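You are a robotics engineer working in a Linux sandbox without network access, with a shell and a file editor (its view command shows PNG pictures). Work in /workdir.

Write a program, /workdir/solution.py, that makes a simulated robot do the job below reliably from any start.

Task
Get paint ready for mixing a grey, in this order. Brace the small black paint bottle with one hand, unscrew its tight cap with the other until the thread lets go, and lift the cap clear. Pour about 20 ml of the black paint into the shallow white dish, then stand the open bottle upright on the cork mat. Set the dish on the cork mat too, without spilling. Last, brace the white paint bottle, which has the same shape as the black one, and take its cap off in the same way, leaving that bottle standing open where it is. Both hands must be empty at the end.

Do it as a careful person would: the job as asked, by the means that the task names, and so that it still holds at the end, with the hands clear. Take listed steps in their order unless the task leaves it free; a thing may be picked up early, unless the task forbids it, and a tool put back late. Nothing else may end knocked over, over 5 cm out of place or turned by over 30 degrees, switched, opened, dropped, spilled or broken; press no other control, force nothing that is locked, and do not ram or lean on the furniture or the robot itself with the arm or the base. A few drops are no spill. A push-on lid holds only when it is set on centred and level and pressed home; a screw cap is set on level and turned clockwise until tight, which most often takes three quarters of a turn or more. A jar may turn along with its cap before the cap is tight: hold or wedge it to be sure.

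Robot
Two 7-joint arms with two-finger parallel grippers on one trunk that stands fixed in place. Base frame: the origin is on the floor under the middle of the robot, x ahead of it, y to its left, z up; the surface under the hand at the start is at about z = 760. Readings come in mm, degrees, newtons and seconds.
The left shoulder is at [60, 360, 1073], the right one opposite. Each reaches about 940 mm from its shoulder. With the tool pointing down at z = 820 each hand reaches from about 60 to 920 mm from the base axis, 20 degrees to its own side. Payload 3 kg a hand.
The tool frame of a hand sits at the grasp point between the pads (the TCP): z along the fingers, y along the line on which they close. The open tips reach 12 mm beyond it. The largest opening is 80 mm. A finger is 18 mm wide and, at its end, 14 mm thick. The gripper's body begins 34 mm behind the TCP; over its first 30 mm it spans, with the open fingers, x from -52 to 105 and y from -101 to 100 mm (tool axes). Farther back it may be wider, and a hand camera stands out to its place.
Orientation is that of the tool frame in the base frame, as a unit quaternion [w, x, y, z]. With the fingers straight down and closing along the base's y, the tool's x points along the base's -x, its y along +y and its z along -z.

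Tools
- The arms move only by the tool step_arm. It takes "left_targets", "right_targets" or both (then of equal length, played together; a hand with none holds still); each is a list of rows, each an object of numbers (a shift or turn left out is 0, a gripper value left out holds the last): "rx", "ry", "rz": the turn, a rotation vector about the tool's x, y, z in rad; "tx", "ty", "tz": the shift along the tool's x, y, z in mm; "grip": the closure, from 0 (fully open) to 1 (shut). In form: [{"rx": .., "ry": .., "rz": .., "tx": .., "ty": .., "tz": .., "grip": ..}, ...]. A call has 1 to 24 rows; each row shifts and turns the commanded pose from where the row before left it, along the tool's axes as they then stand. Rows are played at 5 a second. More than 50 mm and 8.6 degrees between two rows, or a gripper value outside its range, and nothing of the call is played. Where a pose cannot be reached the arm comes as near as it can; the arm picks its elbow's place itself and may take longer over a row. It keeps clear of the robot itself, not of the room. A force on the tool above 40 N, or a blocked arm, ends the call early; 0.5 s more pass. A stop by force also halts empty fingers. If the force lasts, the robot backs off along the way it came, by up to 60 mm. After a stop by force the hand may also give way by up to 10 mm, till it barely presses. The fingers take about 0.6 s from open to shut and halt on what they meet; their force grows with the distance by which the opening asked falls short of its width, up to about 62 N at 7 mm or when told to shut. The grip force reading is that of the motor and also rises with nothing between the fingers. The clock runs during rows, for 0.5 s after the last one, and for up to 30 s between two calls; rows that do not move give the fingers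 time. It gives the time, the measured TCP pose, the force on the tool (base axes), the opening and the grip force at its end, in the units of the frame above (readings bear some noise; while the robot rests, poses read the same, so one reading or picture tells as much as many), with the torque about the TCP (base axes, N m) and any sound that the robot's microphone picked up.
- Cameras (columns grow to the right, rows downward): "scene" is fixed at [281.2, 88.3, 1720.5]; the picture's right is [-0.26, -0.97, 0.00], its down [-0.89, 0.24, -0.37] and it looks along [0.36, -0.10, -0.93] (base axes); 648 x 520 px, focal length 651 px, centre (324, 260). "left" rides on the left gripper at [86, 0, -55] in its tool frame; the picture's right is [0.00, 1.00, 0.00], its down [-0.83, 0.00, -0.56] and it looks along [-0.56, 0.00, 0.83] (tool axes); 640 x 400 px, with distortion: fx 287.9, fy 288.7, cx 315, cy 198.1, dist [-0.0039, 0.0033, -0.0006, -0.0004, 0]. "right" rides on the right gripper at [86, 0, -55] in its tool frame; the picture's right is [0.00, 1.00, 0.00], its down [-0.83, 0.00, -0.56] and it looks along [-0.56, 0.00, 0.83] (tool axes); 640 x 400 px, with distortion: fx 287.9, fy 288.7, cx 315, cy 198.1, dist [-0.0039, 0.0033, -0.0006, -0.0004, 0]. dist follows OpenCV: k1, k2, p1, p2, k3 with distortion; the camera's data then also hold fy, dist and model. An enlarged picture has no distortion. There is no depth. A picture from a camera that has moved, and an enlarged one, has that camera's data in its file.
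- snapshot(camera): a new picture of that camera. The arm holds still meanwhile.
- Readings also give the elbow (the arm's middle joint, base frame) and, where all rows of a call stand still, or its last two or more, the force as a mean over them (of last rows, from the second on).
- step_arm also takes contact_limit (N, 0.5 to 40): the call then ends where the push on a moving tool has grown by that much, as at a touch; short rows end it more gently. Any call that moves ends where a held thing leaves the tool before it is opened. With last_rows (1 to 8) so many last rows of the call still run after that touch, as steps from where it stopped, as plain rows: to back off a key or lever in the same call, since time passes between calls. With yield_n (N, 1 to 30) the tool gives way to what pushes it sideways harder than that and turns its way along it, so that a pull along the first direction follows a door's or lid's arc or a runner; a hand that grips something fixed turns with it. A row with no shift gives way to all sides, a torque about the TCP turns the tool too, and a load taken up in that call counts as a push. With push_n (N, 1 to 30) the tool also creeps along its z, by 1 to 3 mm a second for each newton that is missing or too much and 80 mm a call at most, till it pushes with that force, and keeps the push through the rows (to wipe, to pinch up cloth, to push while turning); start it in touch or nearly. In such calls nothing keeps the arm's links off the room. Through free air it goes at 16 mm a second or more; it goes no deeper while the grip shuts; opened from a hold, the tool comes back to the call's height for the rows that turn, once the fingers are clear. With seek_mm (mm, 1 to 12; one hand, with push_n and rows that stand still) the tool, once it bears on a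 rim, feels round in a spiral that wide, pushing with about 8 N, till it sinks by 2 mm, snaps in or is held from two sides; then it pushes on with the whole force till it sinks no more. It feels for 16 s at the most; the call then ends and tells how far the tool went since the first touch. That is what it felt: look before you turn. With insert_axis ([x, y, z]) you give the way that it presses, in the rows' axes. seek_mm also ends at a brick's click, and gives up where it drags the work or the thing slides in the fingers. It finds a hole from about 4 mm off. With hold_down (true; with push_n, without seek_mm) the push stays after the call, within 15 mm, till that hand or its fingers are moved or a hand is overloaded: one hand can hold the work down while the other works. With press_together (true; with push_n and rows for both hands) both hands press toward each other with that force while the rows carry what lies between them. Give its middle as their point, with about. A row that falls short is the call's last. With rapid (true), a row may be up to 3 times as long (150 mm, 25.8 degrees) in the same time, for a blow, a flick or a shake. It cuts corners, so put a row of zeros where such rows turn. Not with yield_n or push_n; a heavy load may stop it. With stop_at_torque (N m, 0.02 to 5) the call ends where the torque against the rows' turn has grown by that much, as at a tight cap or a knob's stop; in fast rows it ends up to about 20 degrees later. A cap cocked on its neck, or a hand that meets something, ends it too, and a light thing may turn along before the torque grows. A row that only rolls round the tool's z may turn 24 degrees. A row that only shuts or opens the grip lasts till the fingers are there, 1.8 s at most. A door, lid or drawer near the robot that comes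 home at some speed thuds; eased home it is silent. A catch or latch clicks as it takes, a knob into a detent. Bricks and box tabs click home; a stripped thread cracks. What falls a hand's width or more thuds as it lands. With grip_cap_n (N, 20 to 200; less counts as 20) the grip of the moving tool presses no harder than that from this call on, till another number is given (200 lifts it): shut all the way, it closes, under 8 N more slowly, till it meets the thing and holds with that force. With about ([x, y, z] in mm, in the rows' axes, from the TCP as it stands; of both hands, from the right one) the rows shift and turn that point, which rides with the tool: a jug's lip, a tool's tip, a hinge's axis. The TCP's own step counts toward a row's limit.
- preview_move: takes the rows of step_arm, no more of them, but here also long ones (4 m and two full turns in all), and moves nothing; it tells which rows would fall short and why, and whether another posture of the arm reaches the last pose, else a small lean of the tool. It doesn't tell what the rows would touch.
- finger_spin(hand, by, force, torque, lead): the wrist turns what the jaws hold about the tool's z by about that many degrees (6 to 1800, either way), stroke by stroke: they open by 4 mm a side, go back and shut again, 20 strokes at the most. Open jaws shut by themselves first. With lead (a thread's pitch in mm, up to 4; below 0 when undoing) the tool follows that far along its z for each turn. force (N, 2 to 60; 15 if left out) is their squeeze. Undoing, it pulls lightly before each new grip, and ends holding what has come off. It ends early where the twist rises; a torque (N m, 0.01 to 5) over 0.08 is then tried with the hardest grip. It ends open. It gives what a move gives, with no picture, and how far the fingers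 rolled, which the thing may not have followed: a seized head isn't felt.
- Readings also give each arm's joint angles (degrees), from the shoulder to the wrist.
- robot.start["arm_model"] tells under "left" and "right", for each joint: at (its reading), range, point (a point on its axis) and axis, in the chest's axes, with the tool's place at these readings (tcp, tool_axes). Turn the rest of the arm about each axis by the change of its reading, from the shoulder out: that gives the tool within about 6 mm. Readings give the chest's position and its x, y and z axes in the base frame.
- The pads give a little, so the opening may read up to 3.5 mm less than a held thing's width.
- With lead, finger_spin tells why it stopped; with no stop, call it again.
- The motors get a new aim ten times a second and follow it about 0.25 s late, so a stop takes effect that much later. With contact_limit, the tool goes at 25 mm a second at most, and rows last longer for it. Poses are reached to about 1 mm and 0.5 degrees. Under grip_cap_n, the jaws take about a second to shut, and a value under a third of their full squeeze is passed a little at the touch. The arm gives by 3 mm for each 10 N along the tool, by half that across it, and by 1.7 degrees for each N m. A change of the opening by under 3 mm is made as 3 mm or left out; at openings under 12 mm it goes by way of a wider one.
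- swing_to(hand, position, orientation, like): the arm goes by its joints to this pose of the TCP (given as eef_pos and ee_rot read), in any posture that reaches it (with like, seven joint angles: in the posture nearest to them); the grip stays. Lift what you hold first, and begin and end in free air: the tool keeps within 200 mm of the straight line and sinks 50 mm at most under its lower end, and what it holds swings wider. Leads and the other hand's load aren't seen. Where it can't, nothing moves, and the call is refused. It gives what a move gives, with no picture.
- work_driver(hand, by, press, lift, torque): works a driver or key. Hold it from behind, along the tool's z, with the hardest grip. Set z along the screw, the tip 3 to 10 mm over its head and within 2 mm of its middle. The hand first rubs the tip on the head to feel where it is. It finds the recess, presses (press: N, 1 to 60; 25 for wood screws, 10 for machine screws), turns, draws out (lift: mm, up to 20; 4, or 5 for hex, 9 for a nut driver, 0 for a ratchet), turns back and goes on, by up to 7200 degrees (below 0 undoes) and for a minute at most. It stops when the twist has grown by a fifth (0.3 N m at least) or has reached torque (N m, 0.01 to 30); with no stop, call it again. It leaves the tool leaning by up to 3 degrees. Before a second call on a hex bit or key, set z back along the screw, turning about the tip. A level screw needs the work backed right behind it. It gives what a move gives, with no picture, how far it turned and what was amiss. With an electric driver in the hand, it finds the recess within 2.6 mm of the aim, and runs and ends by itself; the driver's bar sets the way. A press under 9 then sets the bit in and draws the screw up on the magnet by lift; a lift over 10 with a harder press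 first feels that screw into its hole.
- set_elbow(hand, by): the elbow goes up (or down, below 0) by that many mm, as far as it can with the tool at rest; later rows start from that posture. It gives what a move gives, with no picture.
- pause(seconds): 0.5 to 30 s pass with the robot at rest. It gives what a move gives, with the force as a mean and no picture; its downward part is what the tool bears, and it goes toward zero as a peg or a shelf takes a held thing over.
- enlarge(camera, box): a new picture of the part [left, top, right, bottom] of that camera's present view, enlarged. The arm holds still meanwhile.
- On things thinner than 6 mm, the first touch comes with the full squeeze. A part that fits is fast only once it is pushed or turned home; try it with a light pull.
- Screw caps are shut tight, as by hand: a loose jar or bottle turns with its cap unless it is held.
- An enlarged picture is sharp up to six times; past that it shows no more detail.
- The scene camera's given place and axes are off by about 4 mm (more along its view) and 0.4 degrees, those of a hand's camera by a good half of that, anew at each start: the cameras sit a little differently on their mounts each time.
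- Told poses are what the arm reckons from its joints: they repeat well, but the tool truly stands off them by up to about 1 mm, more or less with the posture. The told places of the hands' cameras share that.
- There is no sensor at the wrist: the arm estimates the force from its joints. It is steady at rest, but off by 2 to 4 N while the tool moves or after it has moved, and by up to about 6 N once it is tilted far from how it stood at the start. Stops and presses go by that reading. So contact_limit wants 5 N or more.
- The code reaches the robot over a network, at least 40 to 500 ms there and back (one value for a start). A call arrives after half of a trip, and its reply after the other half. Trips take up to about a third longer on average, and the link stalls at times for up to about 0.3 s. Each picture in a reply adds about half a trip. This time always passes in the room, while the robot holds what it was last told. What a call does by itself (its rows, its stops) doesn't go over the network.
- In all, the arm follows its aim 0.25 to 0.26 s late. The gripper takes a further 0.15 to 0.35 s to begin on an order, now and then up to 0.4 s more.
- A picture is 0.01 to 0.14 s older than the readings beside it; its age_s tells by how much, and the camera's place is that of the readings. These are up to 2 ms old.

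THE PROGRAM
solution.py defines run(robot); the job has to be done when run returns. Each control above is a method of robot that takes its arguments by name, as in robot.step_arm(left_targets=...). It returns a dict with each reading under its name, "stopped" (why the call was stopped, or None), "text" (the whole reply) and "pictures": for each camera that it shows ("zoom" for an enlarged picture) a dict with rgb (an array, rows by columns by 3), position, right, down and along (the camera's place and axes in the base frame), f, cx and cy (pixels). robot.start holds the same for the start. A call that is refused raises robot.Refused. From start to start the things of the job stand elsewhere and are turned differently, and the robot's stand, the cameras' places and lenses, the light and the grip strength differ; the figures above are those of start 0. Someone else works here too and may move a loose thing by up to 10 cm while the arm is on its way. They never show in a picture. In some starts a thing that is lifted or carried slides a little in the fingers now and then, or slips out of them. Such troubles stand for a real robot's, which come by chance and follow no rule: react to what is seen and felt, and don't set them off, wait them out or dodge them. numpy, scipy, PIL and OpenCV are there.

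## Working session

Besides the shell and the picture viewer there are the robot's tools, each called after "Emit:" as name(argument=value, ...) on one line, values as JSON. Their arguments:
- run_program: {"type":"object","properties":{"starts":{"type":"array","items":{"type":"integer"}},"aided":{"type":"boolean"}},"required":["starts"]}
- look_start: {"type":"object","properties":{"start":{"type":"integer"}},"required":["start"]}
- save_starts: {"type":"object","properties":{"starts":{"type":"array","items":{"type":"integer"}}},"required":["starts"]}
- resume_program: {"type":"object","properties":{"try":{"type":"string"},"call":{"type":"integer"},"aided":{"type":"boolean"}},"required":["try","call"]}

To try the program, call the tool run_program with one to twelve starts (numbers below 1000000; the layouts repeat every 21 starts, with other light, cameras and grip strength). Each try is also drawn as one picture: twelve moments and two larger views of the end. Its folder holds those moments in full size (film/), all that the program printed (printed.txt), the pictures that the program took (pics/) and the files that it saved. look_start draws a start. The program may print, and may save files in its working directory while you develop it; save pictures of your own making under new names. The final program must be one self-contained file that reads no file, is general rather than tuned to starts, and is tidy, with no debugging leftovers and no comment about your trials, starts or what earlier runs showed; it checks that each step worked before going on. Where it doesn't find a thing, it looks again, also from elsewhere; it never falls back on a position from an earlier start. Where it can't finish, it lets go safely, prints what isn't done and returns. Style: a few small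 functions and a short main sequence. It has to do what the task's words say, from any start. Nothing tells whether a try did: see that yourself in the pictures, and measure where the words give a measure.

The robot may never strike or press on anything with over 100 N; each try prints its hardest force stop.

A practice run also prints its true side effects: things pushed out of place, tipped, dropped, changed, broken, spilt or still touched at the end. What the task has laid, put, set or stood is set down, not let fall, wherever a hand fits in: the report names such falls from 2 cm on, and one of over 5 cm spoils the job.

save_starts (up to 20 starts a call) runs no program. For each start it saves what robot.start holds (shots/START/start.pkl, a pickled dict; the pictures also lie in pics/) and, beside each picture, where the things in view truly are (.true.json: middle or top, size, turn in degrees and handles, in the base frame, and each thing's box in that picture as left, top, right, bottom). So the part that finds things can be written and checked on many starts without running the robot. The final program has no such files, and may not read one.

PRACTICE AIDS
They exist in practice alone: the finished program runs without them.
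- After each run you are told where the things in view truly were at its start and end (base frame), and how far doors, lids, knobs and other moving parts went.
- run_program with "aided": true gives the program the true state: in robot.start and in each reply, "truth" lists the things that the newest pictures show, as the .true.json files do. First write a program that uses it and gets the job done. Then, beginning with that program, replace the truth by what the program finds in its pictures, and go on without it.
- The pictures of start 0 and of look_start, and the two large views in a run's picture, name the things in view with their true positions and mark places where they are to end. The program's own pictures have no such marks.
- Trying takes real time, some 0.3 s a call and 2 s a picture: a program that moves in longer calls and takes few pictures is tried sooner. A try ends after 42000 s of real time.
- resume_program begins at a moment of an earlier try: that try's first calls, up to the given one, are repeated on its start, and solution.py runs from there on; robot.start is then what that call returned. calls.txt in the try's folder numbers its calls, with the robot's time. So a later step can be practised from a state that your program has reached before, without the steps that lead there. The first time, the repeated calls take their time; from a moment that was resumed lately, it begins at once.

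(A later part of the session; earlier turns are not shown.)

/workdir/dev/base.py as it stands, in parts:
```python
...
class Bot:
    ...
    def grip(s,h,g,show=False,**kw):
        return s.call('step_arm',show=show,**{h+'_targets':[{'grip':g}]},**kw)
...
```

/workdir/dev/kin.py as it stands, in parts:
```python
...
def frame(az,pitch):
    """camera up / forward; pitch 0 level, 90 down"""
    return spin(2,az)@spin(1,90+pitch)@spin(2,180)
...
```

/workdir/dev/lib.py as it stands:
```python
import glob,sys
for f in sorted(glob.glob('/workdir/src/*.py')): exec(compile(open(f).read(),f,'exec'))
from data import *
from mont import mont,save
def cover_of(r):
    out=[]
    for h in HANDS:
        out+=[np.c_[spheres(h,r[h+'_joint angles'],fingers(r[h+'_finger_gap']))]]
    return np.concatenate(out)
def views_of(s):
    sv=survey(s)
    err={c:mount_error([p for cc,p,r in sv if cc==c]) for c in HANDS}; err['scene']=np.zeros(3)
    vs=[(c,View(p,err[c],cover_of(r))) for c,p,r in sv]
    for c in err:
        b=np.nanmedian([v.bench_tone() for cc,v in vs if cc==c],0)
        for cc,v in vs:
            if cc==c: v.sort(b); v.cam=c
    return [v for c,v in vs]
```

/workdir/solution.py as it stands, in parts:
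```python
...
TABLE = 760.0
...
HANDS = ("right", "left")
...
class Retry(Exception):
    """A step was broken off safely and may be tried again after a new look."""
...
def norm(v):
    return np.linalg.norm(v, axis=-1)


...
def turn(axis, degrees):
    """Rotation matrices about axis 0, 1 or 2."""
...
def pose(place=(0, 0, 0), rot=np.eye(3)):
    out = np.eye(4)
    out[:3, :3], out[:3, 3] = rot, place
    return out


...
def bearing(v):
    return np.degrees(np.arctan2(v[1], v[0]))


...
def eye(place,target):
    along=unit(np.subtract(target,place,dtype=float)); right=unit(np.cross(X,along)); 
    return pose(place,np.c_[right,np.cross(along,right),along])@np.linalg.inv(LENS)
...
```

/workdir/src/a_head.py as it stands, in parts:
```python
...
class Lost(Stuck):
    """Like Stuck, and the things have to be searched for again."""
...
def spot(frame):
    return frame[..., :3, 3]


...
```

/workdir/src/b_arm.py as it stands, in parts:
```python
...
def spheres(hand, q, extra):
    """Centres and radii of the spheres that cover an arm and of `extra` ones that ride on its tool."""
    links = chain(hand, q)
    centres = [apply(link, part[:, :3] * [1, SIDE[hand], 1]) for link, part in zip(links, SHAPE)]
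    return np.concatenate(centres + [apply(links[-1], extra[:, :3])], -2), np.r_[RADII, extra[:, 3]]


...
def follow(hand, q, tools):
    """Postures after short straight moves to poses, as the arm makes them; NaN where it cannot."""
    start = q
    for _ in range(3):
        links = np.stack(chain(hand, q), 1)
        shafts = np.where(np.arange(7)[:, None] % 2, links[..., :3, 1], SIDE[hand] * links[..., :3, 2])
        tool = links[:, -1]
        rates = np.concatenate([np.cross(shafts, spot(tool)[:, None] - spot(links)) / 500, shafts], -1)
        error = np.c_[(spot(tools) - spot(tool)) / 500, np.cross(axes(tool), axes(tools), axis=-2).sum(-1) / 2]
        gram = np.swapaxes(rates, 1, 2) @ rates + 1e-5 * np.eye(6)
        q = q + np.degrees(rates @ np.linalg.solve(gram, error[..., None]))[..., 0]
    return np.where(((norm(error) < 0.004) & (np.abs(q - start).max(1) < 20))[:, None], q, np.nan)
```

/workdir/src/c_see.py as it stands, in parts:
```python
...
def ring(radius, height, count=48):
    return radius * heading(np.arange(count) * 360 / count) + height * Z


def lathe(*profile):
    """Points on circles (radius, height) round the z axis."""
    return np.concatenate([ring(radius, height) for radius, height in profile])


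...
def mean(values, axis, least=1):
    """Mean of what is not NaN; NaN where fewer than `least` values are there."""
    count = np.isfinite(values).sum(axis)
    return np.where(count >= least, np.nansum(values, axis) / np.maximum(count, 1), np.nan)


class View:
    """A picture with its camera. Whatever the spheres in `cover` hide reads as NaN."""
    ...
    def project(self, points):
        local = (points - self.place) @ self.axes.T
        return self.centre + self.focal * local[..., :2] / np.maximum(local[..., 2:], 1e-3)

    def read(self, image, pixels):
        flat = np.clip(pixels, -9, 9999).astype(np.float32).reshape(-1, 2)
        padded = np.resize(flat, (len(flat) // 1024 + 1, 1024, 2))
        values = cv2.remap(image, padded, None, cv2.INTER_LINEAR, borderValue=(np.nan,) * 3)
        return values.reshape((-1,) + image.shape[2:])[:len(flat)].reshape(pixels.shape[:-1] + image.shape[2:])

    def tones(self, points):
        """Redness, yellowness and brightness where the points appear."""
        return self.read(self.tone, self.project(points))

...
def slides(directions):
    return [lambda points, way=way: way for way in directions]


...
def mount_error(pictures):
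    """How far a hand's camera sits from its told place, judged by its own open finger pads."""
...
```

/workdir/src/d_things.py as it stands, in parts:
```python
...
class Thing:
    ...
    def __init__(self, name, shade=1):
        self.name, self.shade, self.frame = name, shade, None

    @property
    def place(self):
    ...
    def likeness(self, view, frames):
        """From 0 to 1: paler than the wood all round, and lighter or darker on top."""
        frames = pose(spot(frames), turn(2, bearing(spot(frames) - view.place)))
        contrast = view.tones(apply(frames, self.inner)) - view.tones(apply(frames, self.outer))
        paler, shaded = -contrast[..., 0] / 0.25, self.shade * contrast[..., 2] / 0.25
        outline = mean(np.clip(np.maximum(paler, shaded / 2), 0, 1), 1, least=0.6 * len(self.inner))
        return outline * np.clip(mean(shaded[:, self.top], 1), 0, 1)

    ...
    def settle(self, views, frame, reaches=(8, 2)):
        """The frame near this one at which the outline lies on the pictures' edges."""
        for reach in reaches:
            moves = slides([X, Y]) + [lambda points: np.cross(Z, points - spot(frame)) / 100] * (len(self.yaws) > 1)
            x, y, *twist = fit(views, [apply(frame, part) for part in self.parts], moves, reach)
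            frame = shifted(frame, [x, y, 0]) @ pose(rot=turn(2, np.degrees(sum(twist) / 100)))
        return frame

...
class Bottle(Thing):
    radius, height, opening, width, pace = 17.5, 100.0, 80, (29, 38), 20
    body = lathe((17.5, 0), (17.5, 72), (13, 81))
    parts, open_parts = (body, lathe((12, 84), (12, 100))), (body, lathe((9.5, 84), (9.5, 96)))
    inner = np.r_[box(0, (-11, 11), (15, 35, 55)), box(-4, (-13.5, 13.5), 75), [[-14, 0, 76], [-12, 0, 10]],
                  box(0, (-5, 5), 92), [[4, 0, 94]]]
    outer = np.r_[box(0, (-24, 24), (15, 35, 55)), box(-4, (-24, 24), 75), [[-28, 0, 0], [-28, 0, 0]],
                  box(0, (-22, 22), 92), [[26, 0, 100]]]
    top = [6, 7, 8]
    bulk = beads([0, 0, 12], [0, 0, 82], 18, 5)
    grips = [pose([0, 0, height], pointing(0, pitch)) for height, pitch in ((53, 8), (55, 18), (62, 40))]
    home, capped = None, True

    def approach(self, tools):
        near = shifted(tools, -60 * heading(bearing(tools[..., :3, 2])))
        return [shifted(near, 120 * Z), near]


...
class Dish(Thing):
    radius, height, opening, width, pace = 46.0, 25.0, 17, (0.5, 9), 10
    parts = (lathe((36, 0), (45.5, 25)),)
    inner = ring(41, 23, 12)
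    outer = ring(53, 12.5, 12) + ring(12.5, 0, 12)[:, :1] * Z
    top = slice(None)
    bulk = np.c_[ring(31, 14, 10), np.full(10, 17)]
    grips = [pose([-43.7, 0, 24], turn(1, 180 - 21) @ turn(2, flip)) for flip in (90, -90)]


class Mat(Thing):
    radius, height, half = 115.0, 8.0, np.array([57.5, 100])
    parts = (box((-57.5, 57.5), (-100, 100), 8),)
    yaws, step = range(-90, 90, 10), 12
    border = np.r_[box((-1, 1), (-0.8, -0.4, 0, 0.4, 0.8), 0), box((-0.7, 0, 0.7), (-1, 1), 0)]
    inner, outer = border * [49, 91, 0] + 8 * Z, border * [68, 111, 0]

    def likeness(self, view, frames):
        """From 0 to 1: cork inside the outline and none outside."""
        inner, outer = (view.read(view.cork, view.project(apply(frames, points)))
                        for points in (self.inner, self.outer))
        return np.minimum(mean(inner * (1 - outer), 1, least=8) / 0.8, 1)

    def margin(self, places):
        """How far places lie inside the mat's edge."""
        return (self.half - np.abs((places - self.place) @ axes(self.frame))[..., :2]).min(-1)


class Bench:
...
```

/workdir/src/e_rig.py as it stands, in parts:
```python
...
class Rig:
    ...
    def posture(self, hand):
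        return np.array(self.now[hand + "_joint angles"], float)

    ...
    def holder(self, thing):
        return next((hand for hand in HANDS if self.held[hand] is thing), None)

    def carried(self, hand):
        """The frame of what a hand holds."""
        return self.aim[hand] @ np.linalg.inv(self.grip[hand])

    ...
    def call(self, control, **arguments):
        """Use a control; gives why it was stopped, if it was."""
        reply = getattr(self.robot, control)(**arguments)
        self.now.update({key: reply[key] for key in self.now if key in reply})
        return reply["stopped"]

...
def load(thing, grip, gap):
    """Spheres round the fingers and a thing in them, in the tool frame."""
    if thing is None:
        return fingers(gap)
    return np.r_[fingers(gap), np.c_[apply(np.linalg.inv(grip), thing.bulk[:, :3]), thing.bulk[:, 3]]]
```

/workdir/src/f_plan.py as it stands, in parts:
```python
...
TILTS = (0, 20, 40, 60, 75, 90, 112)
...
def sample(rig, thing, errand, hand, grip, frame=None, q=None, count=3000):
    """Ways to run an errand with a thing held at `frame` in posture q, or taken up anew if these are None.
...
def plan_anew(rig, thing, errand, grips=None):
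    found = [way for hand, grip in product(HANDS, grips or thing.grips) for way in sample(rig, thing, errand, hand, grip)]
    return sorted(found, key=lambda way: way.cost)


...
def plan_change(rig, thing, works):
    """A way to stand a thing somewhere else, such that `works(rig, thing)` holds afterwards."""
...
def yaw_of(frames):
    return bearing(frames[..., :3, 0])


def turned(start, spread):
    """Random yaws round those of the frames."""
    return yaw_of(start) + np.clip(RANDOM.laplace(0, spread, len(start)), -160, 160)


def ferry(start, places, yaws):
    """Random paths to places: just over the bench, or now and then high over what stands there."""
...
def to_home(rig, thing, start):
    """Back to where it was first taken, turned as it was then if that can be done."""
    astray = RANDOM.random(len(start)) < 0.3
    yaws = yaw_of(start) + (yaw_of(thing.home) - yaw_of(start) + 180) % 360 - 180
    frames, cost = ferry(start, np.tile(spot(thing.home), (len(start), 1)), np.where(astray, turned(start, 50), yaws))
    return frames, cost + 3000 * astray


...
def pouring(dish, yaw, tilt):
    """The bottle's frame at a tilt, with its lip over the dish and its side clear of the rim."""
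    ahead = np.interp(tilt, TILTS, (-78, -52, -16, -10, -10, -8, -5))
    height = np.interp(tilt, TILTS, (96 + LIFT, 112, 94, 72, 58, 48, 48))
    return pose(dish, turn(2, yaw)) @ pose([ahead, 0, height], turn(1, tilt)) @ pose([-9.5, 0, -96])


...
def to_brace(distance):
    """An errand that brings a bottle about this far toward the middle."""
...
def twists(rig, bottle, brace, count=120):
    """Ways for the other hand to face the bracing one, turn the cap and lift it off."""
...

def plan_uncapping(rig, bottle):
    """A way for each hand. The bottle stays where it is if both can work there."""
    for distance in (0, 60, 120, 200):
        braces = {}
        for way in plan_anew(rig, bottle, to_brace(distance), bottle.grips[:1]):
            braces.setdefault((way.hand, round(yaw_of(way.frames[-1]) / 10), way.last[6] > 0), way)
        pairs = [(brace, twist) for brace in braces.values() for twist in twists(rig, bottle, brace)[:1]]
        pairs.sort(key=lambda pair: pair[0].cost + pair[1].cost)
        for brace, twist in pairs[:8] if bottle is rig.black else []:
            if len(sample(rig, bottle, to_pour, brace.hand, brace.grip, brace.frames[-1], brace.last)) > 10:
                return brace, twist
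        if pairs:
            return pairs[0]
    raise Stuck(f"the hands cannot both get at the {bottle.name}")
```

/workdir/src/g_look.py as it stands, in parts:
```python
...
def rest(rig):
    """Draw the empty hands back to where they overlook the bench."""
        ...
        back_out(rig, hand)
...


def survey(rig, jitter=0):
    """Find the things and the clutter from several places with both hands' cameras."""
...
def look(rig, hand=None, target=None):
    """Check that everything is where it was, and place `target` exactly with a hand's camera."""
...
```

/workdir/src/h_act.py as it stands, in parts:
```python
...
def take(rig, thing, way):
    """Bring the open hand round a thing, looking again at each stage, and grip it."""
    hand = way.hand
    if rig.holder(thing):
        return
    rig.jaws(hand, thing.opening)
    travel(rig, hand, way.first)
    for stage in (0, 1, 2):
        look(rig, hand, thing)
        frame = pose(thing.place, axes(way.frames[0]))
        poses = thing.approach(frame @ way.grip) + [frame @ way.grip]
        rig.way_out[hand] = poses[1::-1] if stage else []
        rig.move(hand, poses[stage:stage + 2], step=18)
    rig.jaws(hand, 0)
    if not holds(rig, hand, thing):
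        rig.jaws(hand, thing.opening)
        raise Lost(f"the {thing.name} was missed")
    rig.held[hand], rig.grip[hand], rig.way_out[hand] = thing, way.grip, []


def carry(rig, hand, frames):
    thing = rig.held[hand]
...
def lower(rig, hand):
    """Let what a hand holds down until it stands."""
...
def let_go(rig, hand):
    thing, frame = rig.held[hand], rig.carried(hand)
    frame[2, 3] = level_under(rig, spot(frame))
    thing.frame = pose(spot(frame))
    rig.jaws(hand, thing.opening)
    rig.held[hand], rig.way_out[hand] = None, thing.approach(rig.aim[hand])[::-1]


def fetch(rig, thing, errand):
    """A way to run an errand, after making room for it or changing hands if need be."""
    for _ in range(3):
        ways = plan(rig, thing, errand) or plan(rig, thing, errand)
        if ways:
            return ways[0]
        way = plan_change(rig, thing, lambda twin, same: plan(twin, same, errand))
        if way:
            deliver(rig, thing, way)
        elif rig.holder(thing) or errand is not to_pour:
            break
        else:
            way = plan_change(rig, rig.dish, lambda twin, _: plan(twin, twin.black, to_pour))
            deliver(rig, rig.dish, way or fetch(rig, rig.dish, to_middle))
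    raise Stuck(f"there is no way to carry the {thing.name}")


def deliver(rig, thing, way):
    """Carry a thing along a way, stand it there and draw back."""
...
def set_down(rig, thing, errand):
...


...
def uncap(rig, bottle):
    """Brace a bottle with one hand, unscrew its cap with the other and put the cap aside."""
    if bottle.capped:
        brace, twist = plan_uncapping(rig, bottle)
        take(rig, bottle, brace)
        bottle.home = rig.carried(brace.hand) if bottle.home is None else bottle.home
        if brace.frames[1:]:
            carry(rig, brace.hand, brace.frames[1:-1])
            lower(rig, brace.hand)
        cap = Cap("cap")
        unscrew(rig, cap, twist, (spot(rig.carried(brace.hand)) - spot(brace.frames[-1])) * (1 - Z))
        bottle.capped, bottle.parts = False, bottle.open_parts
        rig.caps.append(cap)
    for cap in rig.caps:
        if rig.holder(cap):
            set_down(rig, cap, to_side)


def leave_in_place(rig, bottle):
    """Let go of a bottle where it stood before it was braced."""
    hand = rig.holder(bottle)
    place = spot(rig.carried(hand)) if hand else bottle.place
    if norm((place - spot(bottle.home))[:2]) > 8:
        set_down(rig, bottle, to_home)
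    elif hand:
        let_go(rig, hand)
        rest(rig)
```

```bash
cd /workdir; python - <<'E'
import re
def sub(fn,a,b,cnt=1):
    s=open(fn).read(); assert a in s,(fn,a); open(fn,'w').write(s.replace(a,b) if cnt==0 else s.replace(a,b,cnt))
sub('src/b_arm.py','np.abs(q - start).max(1) < 20','np.abs(q - start).max(1) < 15')
sub('src/d_things.py','''    grips = [pose([-43.7, 0, 24], turn(1, 180 - 21) @ turn(2, flip)) for flip in (90, -90)]
''','''    grips = [pose([-43.7, 0, 24], turn(1, 180 - 21) @ turn(2, flip)) for flip in (90, -90)]
    rim, floor = ring(45.9, 25), lathe(*[(radius, 5.7) for radius in 33 * np.sqrt(np.linspace(0.03, 1, 20))])
    depths = np.arange(0, 15, 0.1)
    radii = 33.5 + 0.5 * depths
    wall = np.stack([ring(radius, 5.7 + depth) for radius, depth in zip(radii, depths)], 1)
    volumes = np.cumsum(np.pi * radii ** 2 * 0.1) / 1000

    def paint(self, view):
        """The ml of black paint in a close picture: a puddle goes by its area, more by its level on the wall."""
        place = self.place
        for reach in (4, 1):
            place = place + fit([view], [place + self.rim], slides(np.eye(3)), reach)
        wall, floor = (view.read(view.rgb, view.project(place + points)).mean(-1) for points in (self.wall, self.floor))
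        wall, floor = wall[np.isfinite(wall).all(1)], floor[np.isfinite(floor)]
        if len(wall) < 6:
            raise Retry("the inside of the dish is not in view")
        white = np.median(wall[:, -40:], 1)
        level = np.median((wall < 0.55 * white[:, None]).sum(1))
        return max(np.interp(level, range(len(self.volumes)), self.volumes) - self.volumes[0],
                   8 * np.mean(floor < 0.4 * np.median(white)))
''')
sub('src/d_things.py','''        self.name, self.shade, self.frame = name, shade, None
''','''        self.name, self.shade, self.frame = name, shade, None
        self.home, self.turned = None, 0.0
''')
sub('src/d_things.py','    home, capped = None, True\n','    capped = True\n')
sub('src/f_plan.py','''    yaws = yaw_of(start) + (yaw_of(thing.home) - yaw_of(start) + 180) % 360 - 180
    frames, cost = ferry(start, np.tile(spot(thing.home), (len(start), 1)), np.where(astray, turned(start, 50), yaws))
''','''    back = thing.turned + yaw_of(start) * bool(rig.holder(thing))
    yaws = np.where(astray, turned(start, 50), yaw_of(start) - (back + 180) % 360 + 180)
    frames, cost = ferry(start, np.tile(thing.home, (len(start), 1)), yaws)
''')
s=open('src/f_plan.py').read()
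i=s.index('def plan_uncapping')
s=s[:i]+'''def pairs_at(rig, bottle, distance=0):
    """Ways for a bracing hand and a turning one, cheapest first."""
    braces = {}
    for way in plan_anew(rig, bottle, to_brace(distance), bottle.grips[:1]):
        braces.setdefault((way.hand, round(yaw_of(way.frames[-1]) / 10), way.last[6] > 0), way)
    pairs = [(brace, twist) for brace in braces.values() for twist in twists(rig, bottle, brace)[:1]]
    return sorted(pairs, key=lambda pair: pair[0].cost + pair[1].cost)


def plan_uncapping(rig, bottle):
    """A way for each hand, or None. The bottle stays where it is if both can work there."""
    for distance in (0, 60, 120, 200):
        pairs = pairs_at(rig, bottle, distance)
        for brace, twist in pairs[:8] if bottle is rig.black else []:
            if len(sample(rig, bottle, to_pour, brace.hand, brace.grip, brace.frames[-1], brace.last)) > 10:
                return brace, twist
        if pairs:
            return pairs[0]
    return None
'''
open('src/f_plan.py','w').write(s)
sub('src/h_act.py','''    rig.held[hand], rig.grip[hand], rig.way_out[hand] = thing, way.grip, []
''','''    rig.held[hand], rig.grip[hand], rig.way_out[hand] = thing, way.grip, []
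    thing.home = thing.place if thing.home is None else thing.home
    thing.turned -= yaw_of(frame)
''')
sub('src/h_act.py','''    thing.frame = pose(spot(frame))
''','''    thing.frame, thing.turned = pose(spot(frame)), thing.turned + yaw_of(frame)
''')
sub('src/h_act.py','''        brace, twist = plan_uncapping(rig, bottle)
        take(rig, bottle, brace)
        bottle.home = rig.carried(brace.hand) if bottle.home is None else bottle.home
''','''        release(rig)
        pair = plan_uncapping(rig, bottle)
        if not pair:
            deliver(rig, bottle, plan_change(rig, bottle, pairs_at) or fetch(rig, bottle, to_middle))
            raise Retry(f"the {bottle.name} had to be brought within reach of both hands")
        brace, twist = pair
        take(rig, bottle, brace)
''')
sub('src/h_act.py','norm((place - spot(bottle.home))[:2])','norm((place - bottle.home)[:2])')
sub('src/h_act.py','''def fetch(rig''','''def release(rig):
    """Stand down whatever the hands hold, and draw them back."""
    for hand in sorted(HANDS, key=lambda hand: not isinstance(rig.held[hand], Cap)):
        if isinstance(rig.held[hand], Cap):
            set_down(rig, rig.held[hand], to_side)
        elif rig.held[hand]:
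            rest(rig)
            lower(rig, hand)
            let_go(rig, hand)
    rest(rig)


def fetch(rig''')
E
cat > src/i_pour.py <<'E'


# ---------------------------------------------------------------- pouring

WANTED = 20.0


def lean(rig, way, tilts):
    """Take the bottle through tilts over the dish, swivelling as its way was planned."""
    yaws = np.unwrap([bearing(frame[:3, 1]) - 90 for frame in way.frames[-len(TILTS):]], period=360)
    carry(rig, way.hand, [pouring(rig.dish.place, np.interp(tilt, TILTS, yaws), tilt) for tilt in tilts])


def gauge(rig, hand):
    """The ml of paint in the dish, as the pouring hand's camera sees it."""
    view = rig.view(hand)
    if rig.dish.likeness(view, rig.dish.frame[None])[0] < 0.5:
        raise Retry("the dish is not under the bottle")
    return rig.dish.paint(view)


def pour(rig):
    """Tilt the bottle little by little, and only further when the paint has all but stopped running."""
    way = fetch(rig, rig.black, to_pour)
    take(rig, rig.black, way)
    carry(rig, way.hand, way.frames[1:1 - len(TILTS)])
    look(rig)
    tilt = 40
    try:
        lean(rig, way, [20, tilt])
        look(rig, way.hand, rig.dish)
        before = amount = gauge(rig, way.hand)
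        while amount + 2 * (amount - before) < WANTED - 0.5 and tilt < TILTS[-1]:
            if amount - before < 0.3:
                tilt += 3 if amount < 0.3 else 1.5
                lean(rig, way, [tilt])
            else:
                rig.call("pause", seconds=0.5)
            before, amount = amount, gauge(rig, way.hand)
    finally:
        if rig.holder(rig.black):
            lean(rig, way, [tilt - 20])
            rig.call("pause", seconds=2)
            amount = gauge(rig, way.hand)
            lean(rig, way, [less for less in TILTS[::-1] if less < tilt - 20] or [0])
    if amount < WANTED - 3:
        raise Retry(f"only {amount:.0f} ml have been poured")
E
cat > src/j_main.py <<'E'


# ---------------------------------------------------------------- the job

STEPS = [("uncap the black bottle", lambda rig: uncap(rig, rig.black)),
         ("pour the black paint", pour),
         ("stand the black bottle on the mat", lambda rig: set_down(rig, rig.black, to_mat)),
         ("set the dish on the mat", lambda rig: set_down(rig, rig.dish, to_mat)),
         ("uncap the white bottle", lambda rig: uncap(rig, rig.white)),
         ("leave the white bottle standing", lambda rig: leave_in_place(rig, rig.white))]


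def recover(rig, trouble):
    if isinstance(trouble, Stuck):
        release(rig)
    rest(rig)
    if isinstance(trouble, Lost):
        survey(rig, jitter=30 if rig.bench else 0)


def run(robot):
    rig, todo, trouble = Rig(robot), list(STEPS), Lost()
    for _ in range(14):
        try:
            recover(rig, trouble)
            while todo:
                todo[0][1](rig)
                del todo[0]
            return
        except (Retry, robot.Refused) as error:
            print(f"Could not yet {todo[0][0]}: {error}")
            trouble = error
    try:
        release(rig)
    except (Retry, robot.Refused) as error:
        print(f"Could not draw back: {error}")
    print("Not done:", "; ".join(name for name, _ in todo))
E
cat > dev/debug.py <<'E'


# ================= development hooks (not part of the final program)
import pickle as _pk, time as _tm, warnings as _w, traceback as _tb
_w.simplefilter("ignore")
_LOG = open("log.txt", "w"); _N = [0]; _T = [0.0]
def _say(*a): print("[%d %.0fs]" % (_N[0], _T[0]), *a, file=_LOG, flush=True)
def _r(v, n=1): return np.round(np.asarray(v, float), n).tolist()
_call = Rig.call
def _dcall(self, control, **k):
    reply = getattr(self.robot, control)(**k); _N[0] += 1; _T[0] = reply.get("time_s", _T[0])
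    self.now.update({key: reply[key] for key in self.now if key in reply})
    h = k.get("hand") or next((x for x in HANDS if x + "_targets" in k), None)
    if h:
        rows = k.get(h + "_targets", [])
        _say("  ", control, h[0], len(rows), {a: b for a, b in k.items() if a in ("contact_limit",)} or "", rows[0].get("grip", "") if rows else "", _r(self.now[h + "_eef_pos"]), "F", _r(self.now[h + "_wrist_force"]), "gap", self.now[h + "_finger_gap"], "q", _r(self.posture(h), 0), reply["stopped"] or "", [l for l in reply["text"].split("\n") if "sound" in l.lower() or "heard" in l.lower()] or "")
    for t in reply.get("truth") or []: pass
    return reply["stopped"]
Rig.call = _dcall
_pic = Rig.picture; _SH = []
def _dpic(self, camera):
    out = _pic(self, camera); _N[0] += 1
    _SH.append(dict(n=_N[0], t=_T[0], camera=camera, picture={k: v for k, v in out[0].items() if k != "rgb"}, jpg=cv2.imencode(".jpg", out[0]["rgb"], [1, 97])[1], cover=out[1], aim=deepcopy(self.aim), grip=deepcopy(self.grip), held={h: t and t.name for h, t in self.held.items()}, err=deepcopy(self.camera_error), tone=deepcopy(self.bench_tone), frames={t.name: t.frame for t in (self.black, self.white, self.dish, self.mat)}))
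    return out
Rig.picture = _dpic
def _wrap(name, show=None):
    f = globals()[name]
    def g(*a, **k):
        t = _tm.process_time(); out = f(*a, **k)
        _say(name, *[getattr(x, "name", None) or getattr(x, "__name__", "") for x in a[1:]], show(out, *a) if show else "", "cpu %.1f" % (_tm.process_time() - t))
        return out
    globals()[name] = g
def _way(w): return "%s pitch %.0f cost %.0f %s" % (w.hand, np.degrees(np.arcsin(-w.grip[2, 2])), w.cost, [_r(np.r_[spot(f), yaw_of(f)], 0) for f in w.frames[:5]]) if w else None
def _things(o, rig, *a): return {t.name[:2]: _r(t.place) for t in (rig.black, rig.white, rig.dish, rig.mat)}
_wrap("survey", _things); _wrap("look", _things)
_wrap("plan", lambda o, *a: (len(o), _way(o[0] if o else None)))
_wrap("plan_uncapping", lambda o, *a: o and (_way(o[0]), _way(o[1])))
_wrap("gauge", lambda o, rig, h: "%.2f ml tilt %.1f" % (o, np.degrees(np.arccos(rig.carried(h)[2, 2]))))
for _n in ("take", "lower", "let_go", "unscrew"): _wrap(_n)
_rec = recover
def recover(rig, trouble):
    _say("RECOVER", type(trouble).__name__, trouble); _RIG[:] = [rig]; _rec(rig, trouble)
_RIG = []
_run = run
def run(robot):
    try: _run(robot)
    except Exception: _say(_tb.format_exc()); print(_tb.format_exc()[-600:])
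    finally:
        _pk.dump(_SH, open("shots.pkl", "wb"))
        if _RIG and _RIG[0].bench: _pk.dump(_RIG[0].bench.tops, open("tops.pkl", "wb"))
        print("calls", _N[0], "time", _T[0])
E
cat > mk.sh <<'E'
cd /workdir; cat src/*.py > solution.py; [ "$1" = final ] || cat dev/debug.py >> solution.py; python -c "import ast;ast.parse(open('solution.py').read())" && wc -l solution.py
E
bash mk.sh; python -c "import numpy, scipy; print(numpy.__version__, scipy.__version__)"
cd dev; cat > t1.py <<'E'
from lib import *
import pickle,warnings
warnings.simplefilter('ignore')
D='/workdir/runs/006_start16/'
sv=survey(16); err=mount_error([p for c,p,r in sv if c=='left'])
for t in (40,45,50,55,60,75,80,85,90,95,100):
    p,r=pickle.load(open(D+'L%03d.pkl'%t,'rb'))
    cover=np.c_[spheres('left',r['left_joint angles'],load(Bottle('b'),Bottle.grips[0],33))]
    v=View(p,err,cover)
    dish=Dish('d'); dish.frame=dish.settle([v],pose([547,2,TABLE] if t<62 else [546,-1,TABLE]),(8,3,1))
    print(t,dish.likeness(v,dish.frame[None]),dish.paint(v))
E
python t1.py
```

```text
1255 solution.py
2.3.5 1.16.1
40 [nan] 0.0
45 [1.] 0.0
50 [1.] 0.0
55 [0.65701199] 0.0
60 [0.47244766] 0.0
75 [nan] 0.0
80 [nan] 0.0
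85 [nan] 0.0
90 [nan] 3.8883720930232557
95 [nan] 12.234908242062382
100 [nan] 21.47055211490953
```

```bash
cd /workdir; ls src; python - <<'E'
def sub(fn,a,b):
    s=open(fn).read(); assert a in s,(fn,a); open(fn,'w').write(s.replace(a,b,1))
sub('src/d_things.py','''        if len(wall) < 6:
            raise Retry("the inside of the dish is not in view")
''','''        paler = (view.tones(place + ring(50, 25)) - view.tones(place + ring(43, 24)))[:, 0]
        if len(wall) < 6 or not mean(np.clip(paler / 0.2, 0, 1), 0) > 0.6:
            raise Retry("the dish is not under the bottle")
''')
sub('src/i_pour.py','''    view = rig.view(hand)
    if rig.dish.likeness(view, rig.dish.frame[None])[0] < 0.5:
        raise Retry("the dish is not under the bottle")
    return rig.dish.paint(view)
''','''    return rig.dish.paint(rig.view(hand))
''')
E
cd dev; python t1.py; cd ..; bash mk.sh
```

```text
a_head.py
b_arm.py
c_see.py
d_things.py
e_rig.py
f_plan.py
g_look.py
h_act.py
i_pour.py
j_main.py
40 [nan] 0.0
45 [1.] 0.0
50 [1.] 0.0
55 [0.65701199] 0.0
60 [0.47244766] 0.0
75 [nan] 0.0
80 [nan] 0.0
85 [nan] 0.0
90 [nan] 3.8883720930232557
95 [nan] 12.234908242062382
100 [nan] 21.47055211490953
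1253 solution.py
```

Emit:
run_program(starts=[16])

```text
start 16: the program ran to its end; ended at 364 s after 230 calls; force stops 0; side effects: none; picture: runs/009_start16/film.png
truly, at the start (base frame, mm): black paint bottle middle [457.0, 144.0, 808.0], turned -137.0 degrees; paint dish middle [547.0, 2.0, 773.0], turned 156.0 degrees; cork piercing mat top [695.0, -135.0, 768.0], turned 90.0 degrees; white paint bottle middle [590.0, -327.0, 808.0], turned 99.0 degrees; lid middle [590.0, -327.0, 852.0], turned 99.0 degrees; lid middle [457.0, 144.0, 852.0], turned -137.0 degrees; punch lever middle [693.0, 30.0, 826.0], turned to -0.0 degrees (shut 0.0, open 24.0); blank tag middle [735.0, -450.0, 761.0], turned 90.0 degrees; water spray trigger middle [700.0, -689.0, 940.0], turned to -0.0 degrees (shut 0.0, open 20.0); black lacing cord middle [660.0, 196.0, 761.0]; lid middle [821.0, -236.0, 818.0], turned -120.0 degrees; awl middle [718.0, 158.0, 767.0], turned -93.0 degrees; binder clip handle middle [758.0, -536.0, 775.0], turned to -0.0 degrees (shut 0.0, open 32.0); mask cut-out middle [695.0, 295.0, 761.0], turned -180.0 degrees; sponge middle [700.0, -600.0, 776.0]; binder clip middle [760.0, -540.0, 768.0], turned 120.0 degrees
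truly, at the end (base frame, mm): black paint bottle middle [678.0, -200.0, 816.0], turned -129.0 degrees; paint dish middle [691.0, -89.0, 781.0], turned 157.0 degrees; cork piercing mat top [695.0, -135.0, 768.0], turned 90.0 degrees; white paint bottle middle [591.0, -328.0, 808.0], turned 98.0 degrees; marker pen cap middle [442.0, 638.0, 877.0], turned 90.0 degrees; marker pen cap middle [427.0, 652.0, 877.0], turned 90.0 degrees; lid middle [532.0, -456.0, 768.0], turned 40.0 degrees; marker pen middle [442.0, 638.0, 827.0], turned 90.0 degrees; marker pen middle [427.0, 652.0, 827.0], turned 90.0 degrees; pen pot middle [450.0, 660.0, 809.0], turned 90.0 degrees; ball of twine middle [580.0, 650.0, 795.0], turned 90.0 degrees; lid middle [528.0, 195.0, 768.0], turned 178.0 degrees; masking tape middle [590.0, -660.0, 773.0], turned 90.0 degrees; mask cut-out middle [695.0, 295.0, 761.0], turned -180.0 degrees; sponge middle [700.0, -600.0, 776.0]; blank tag middle [735.0, -450.0, 761.0], turned 90.0 degrees
truly, parts that move: punch lever turns from 0 (shut) to 24 (open) degrees: -0 at the start, -0 to -0 on the way, -0 at the end; water spray trigger turns from 0 (shut) to 20 (open) degrees: -0 at the start, -0 to -0 on the way, -0 at the end; binder clip handle turns from 0 (shut) to 32 (open) degrees: -0 at the start, -0 to -0 on the way, -0 at the end; punch pin slides from 0 (shut) to 6 (open) mm: -0 at the start, -0 to -0 on the way, -0 at the end
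calls 230 time 363.4
```

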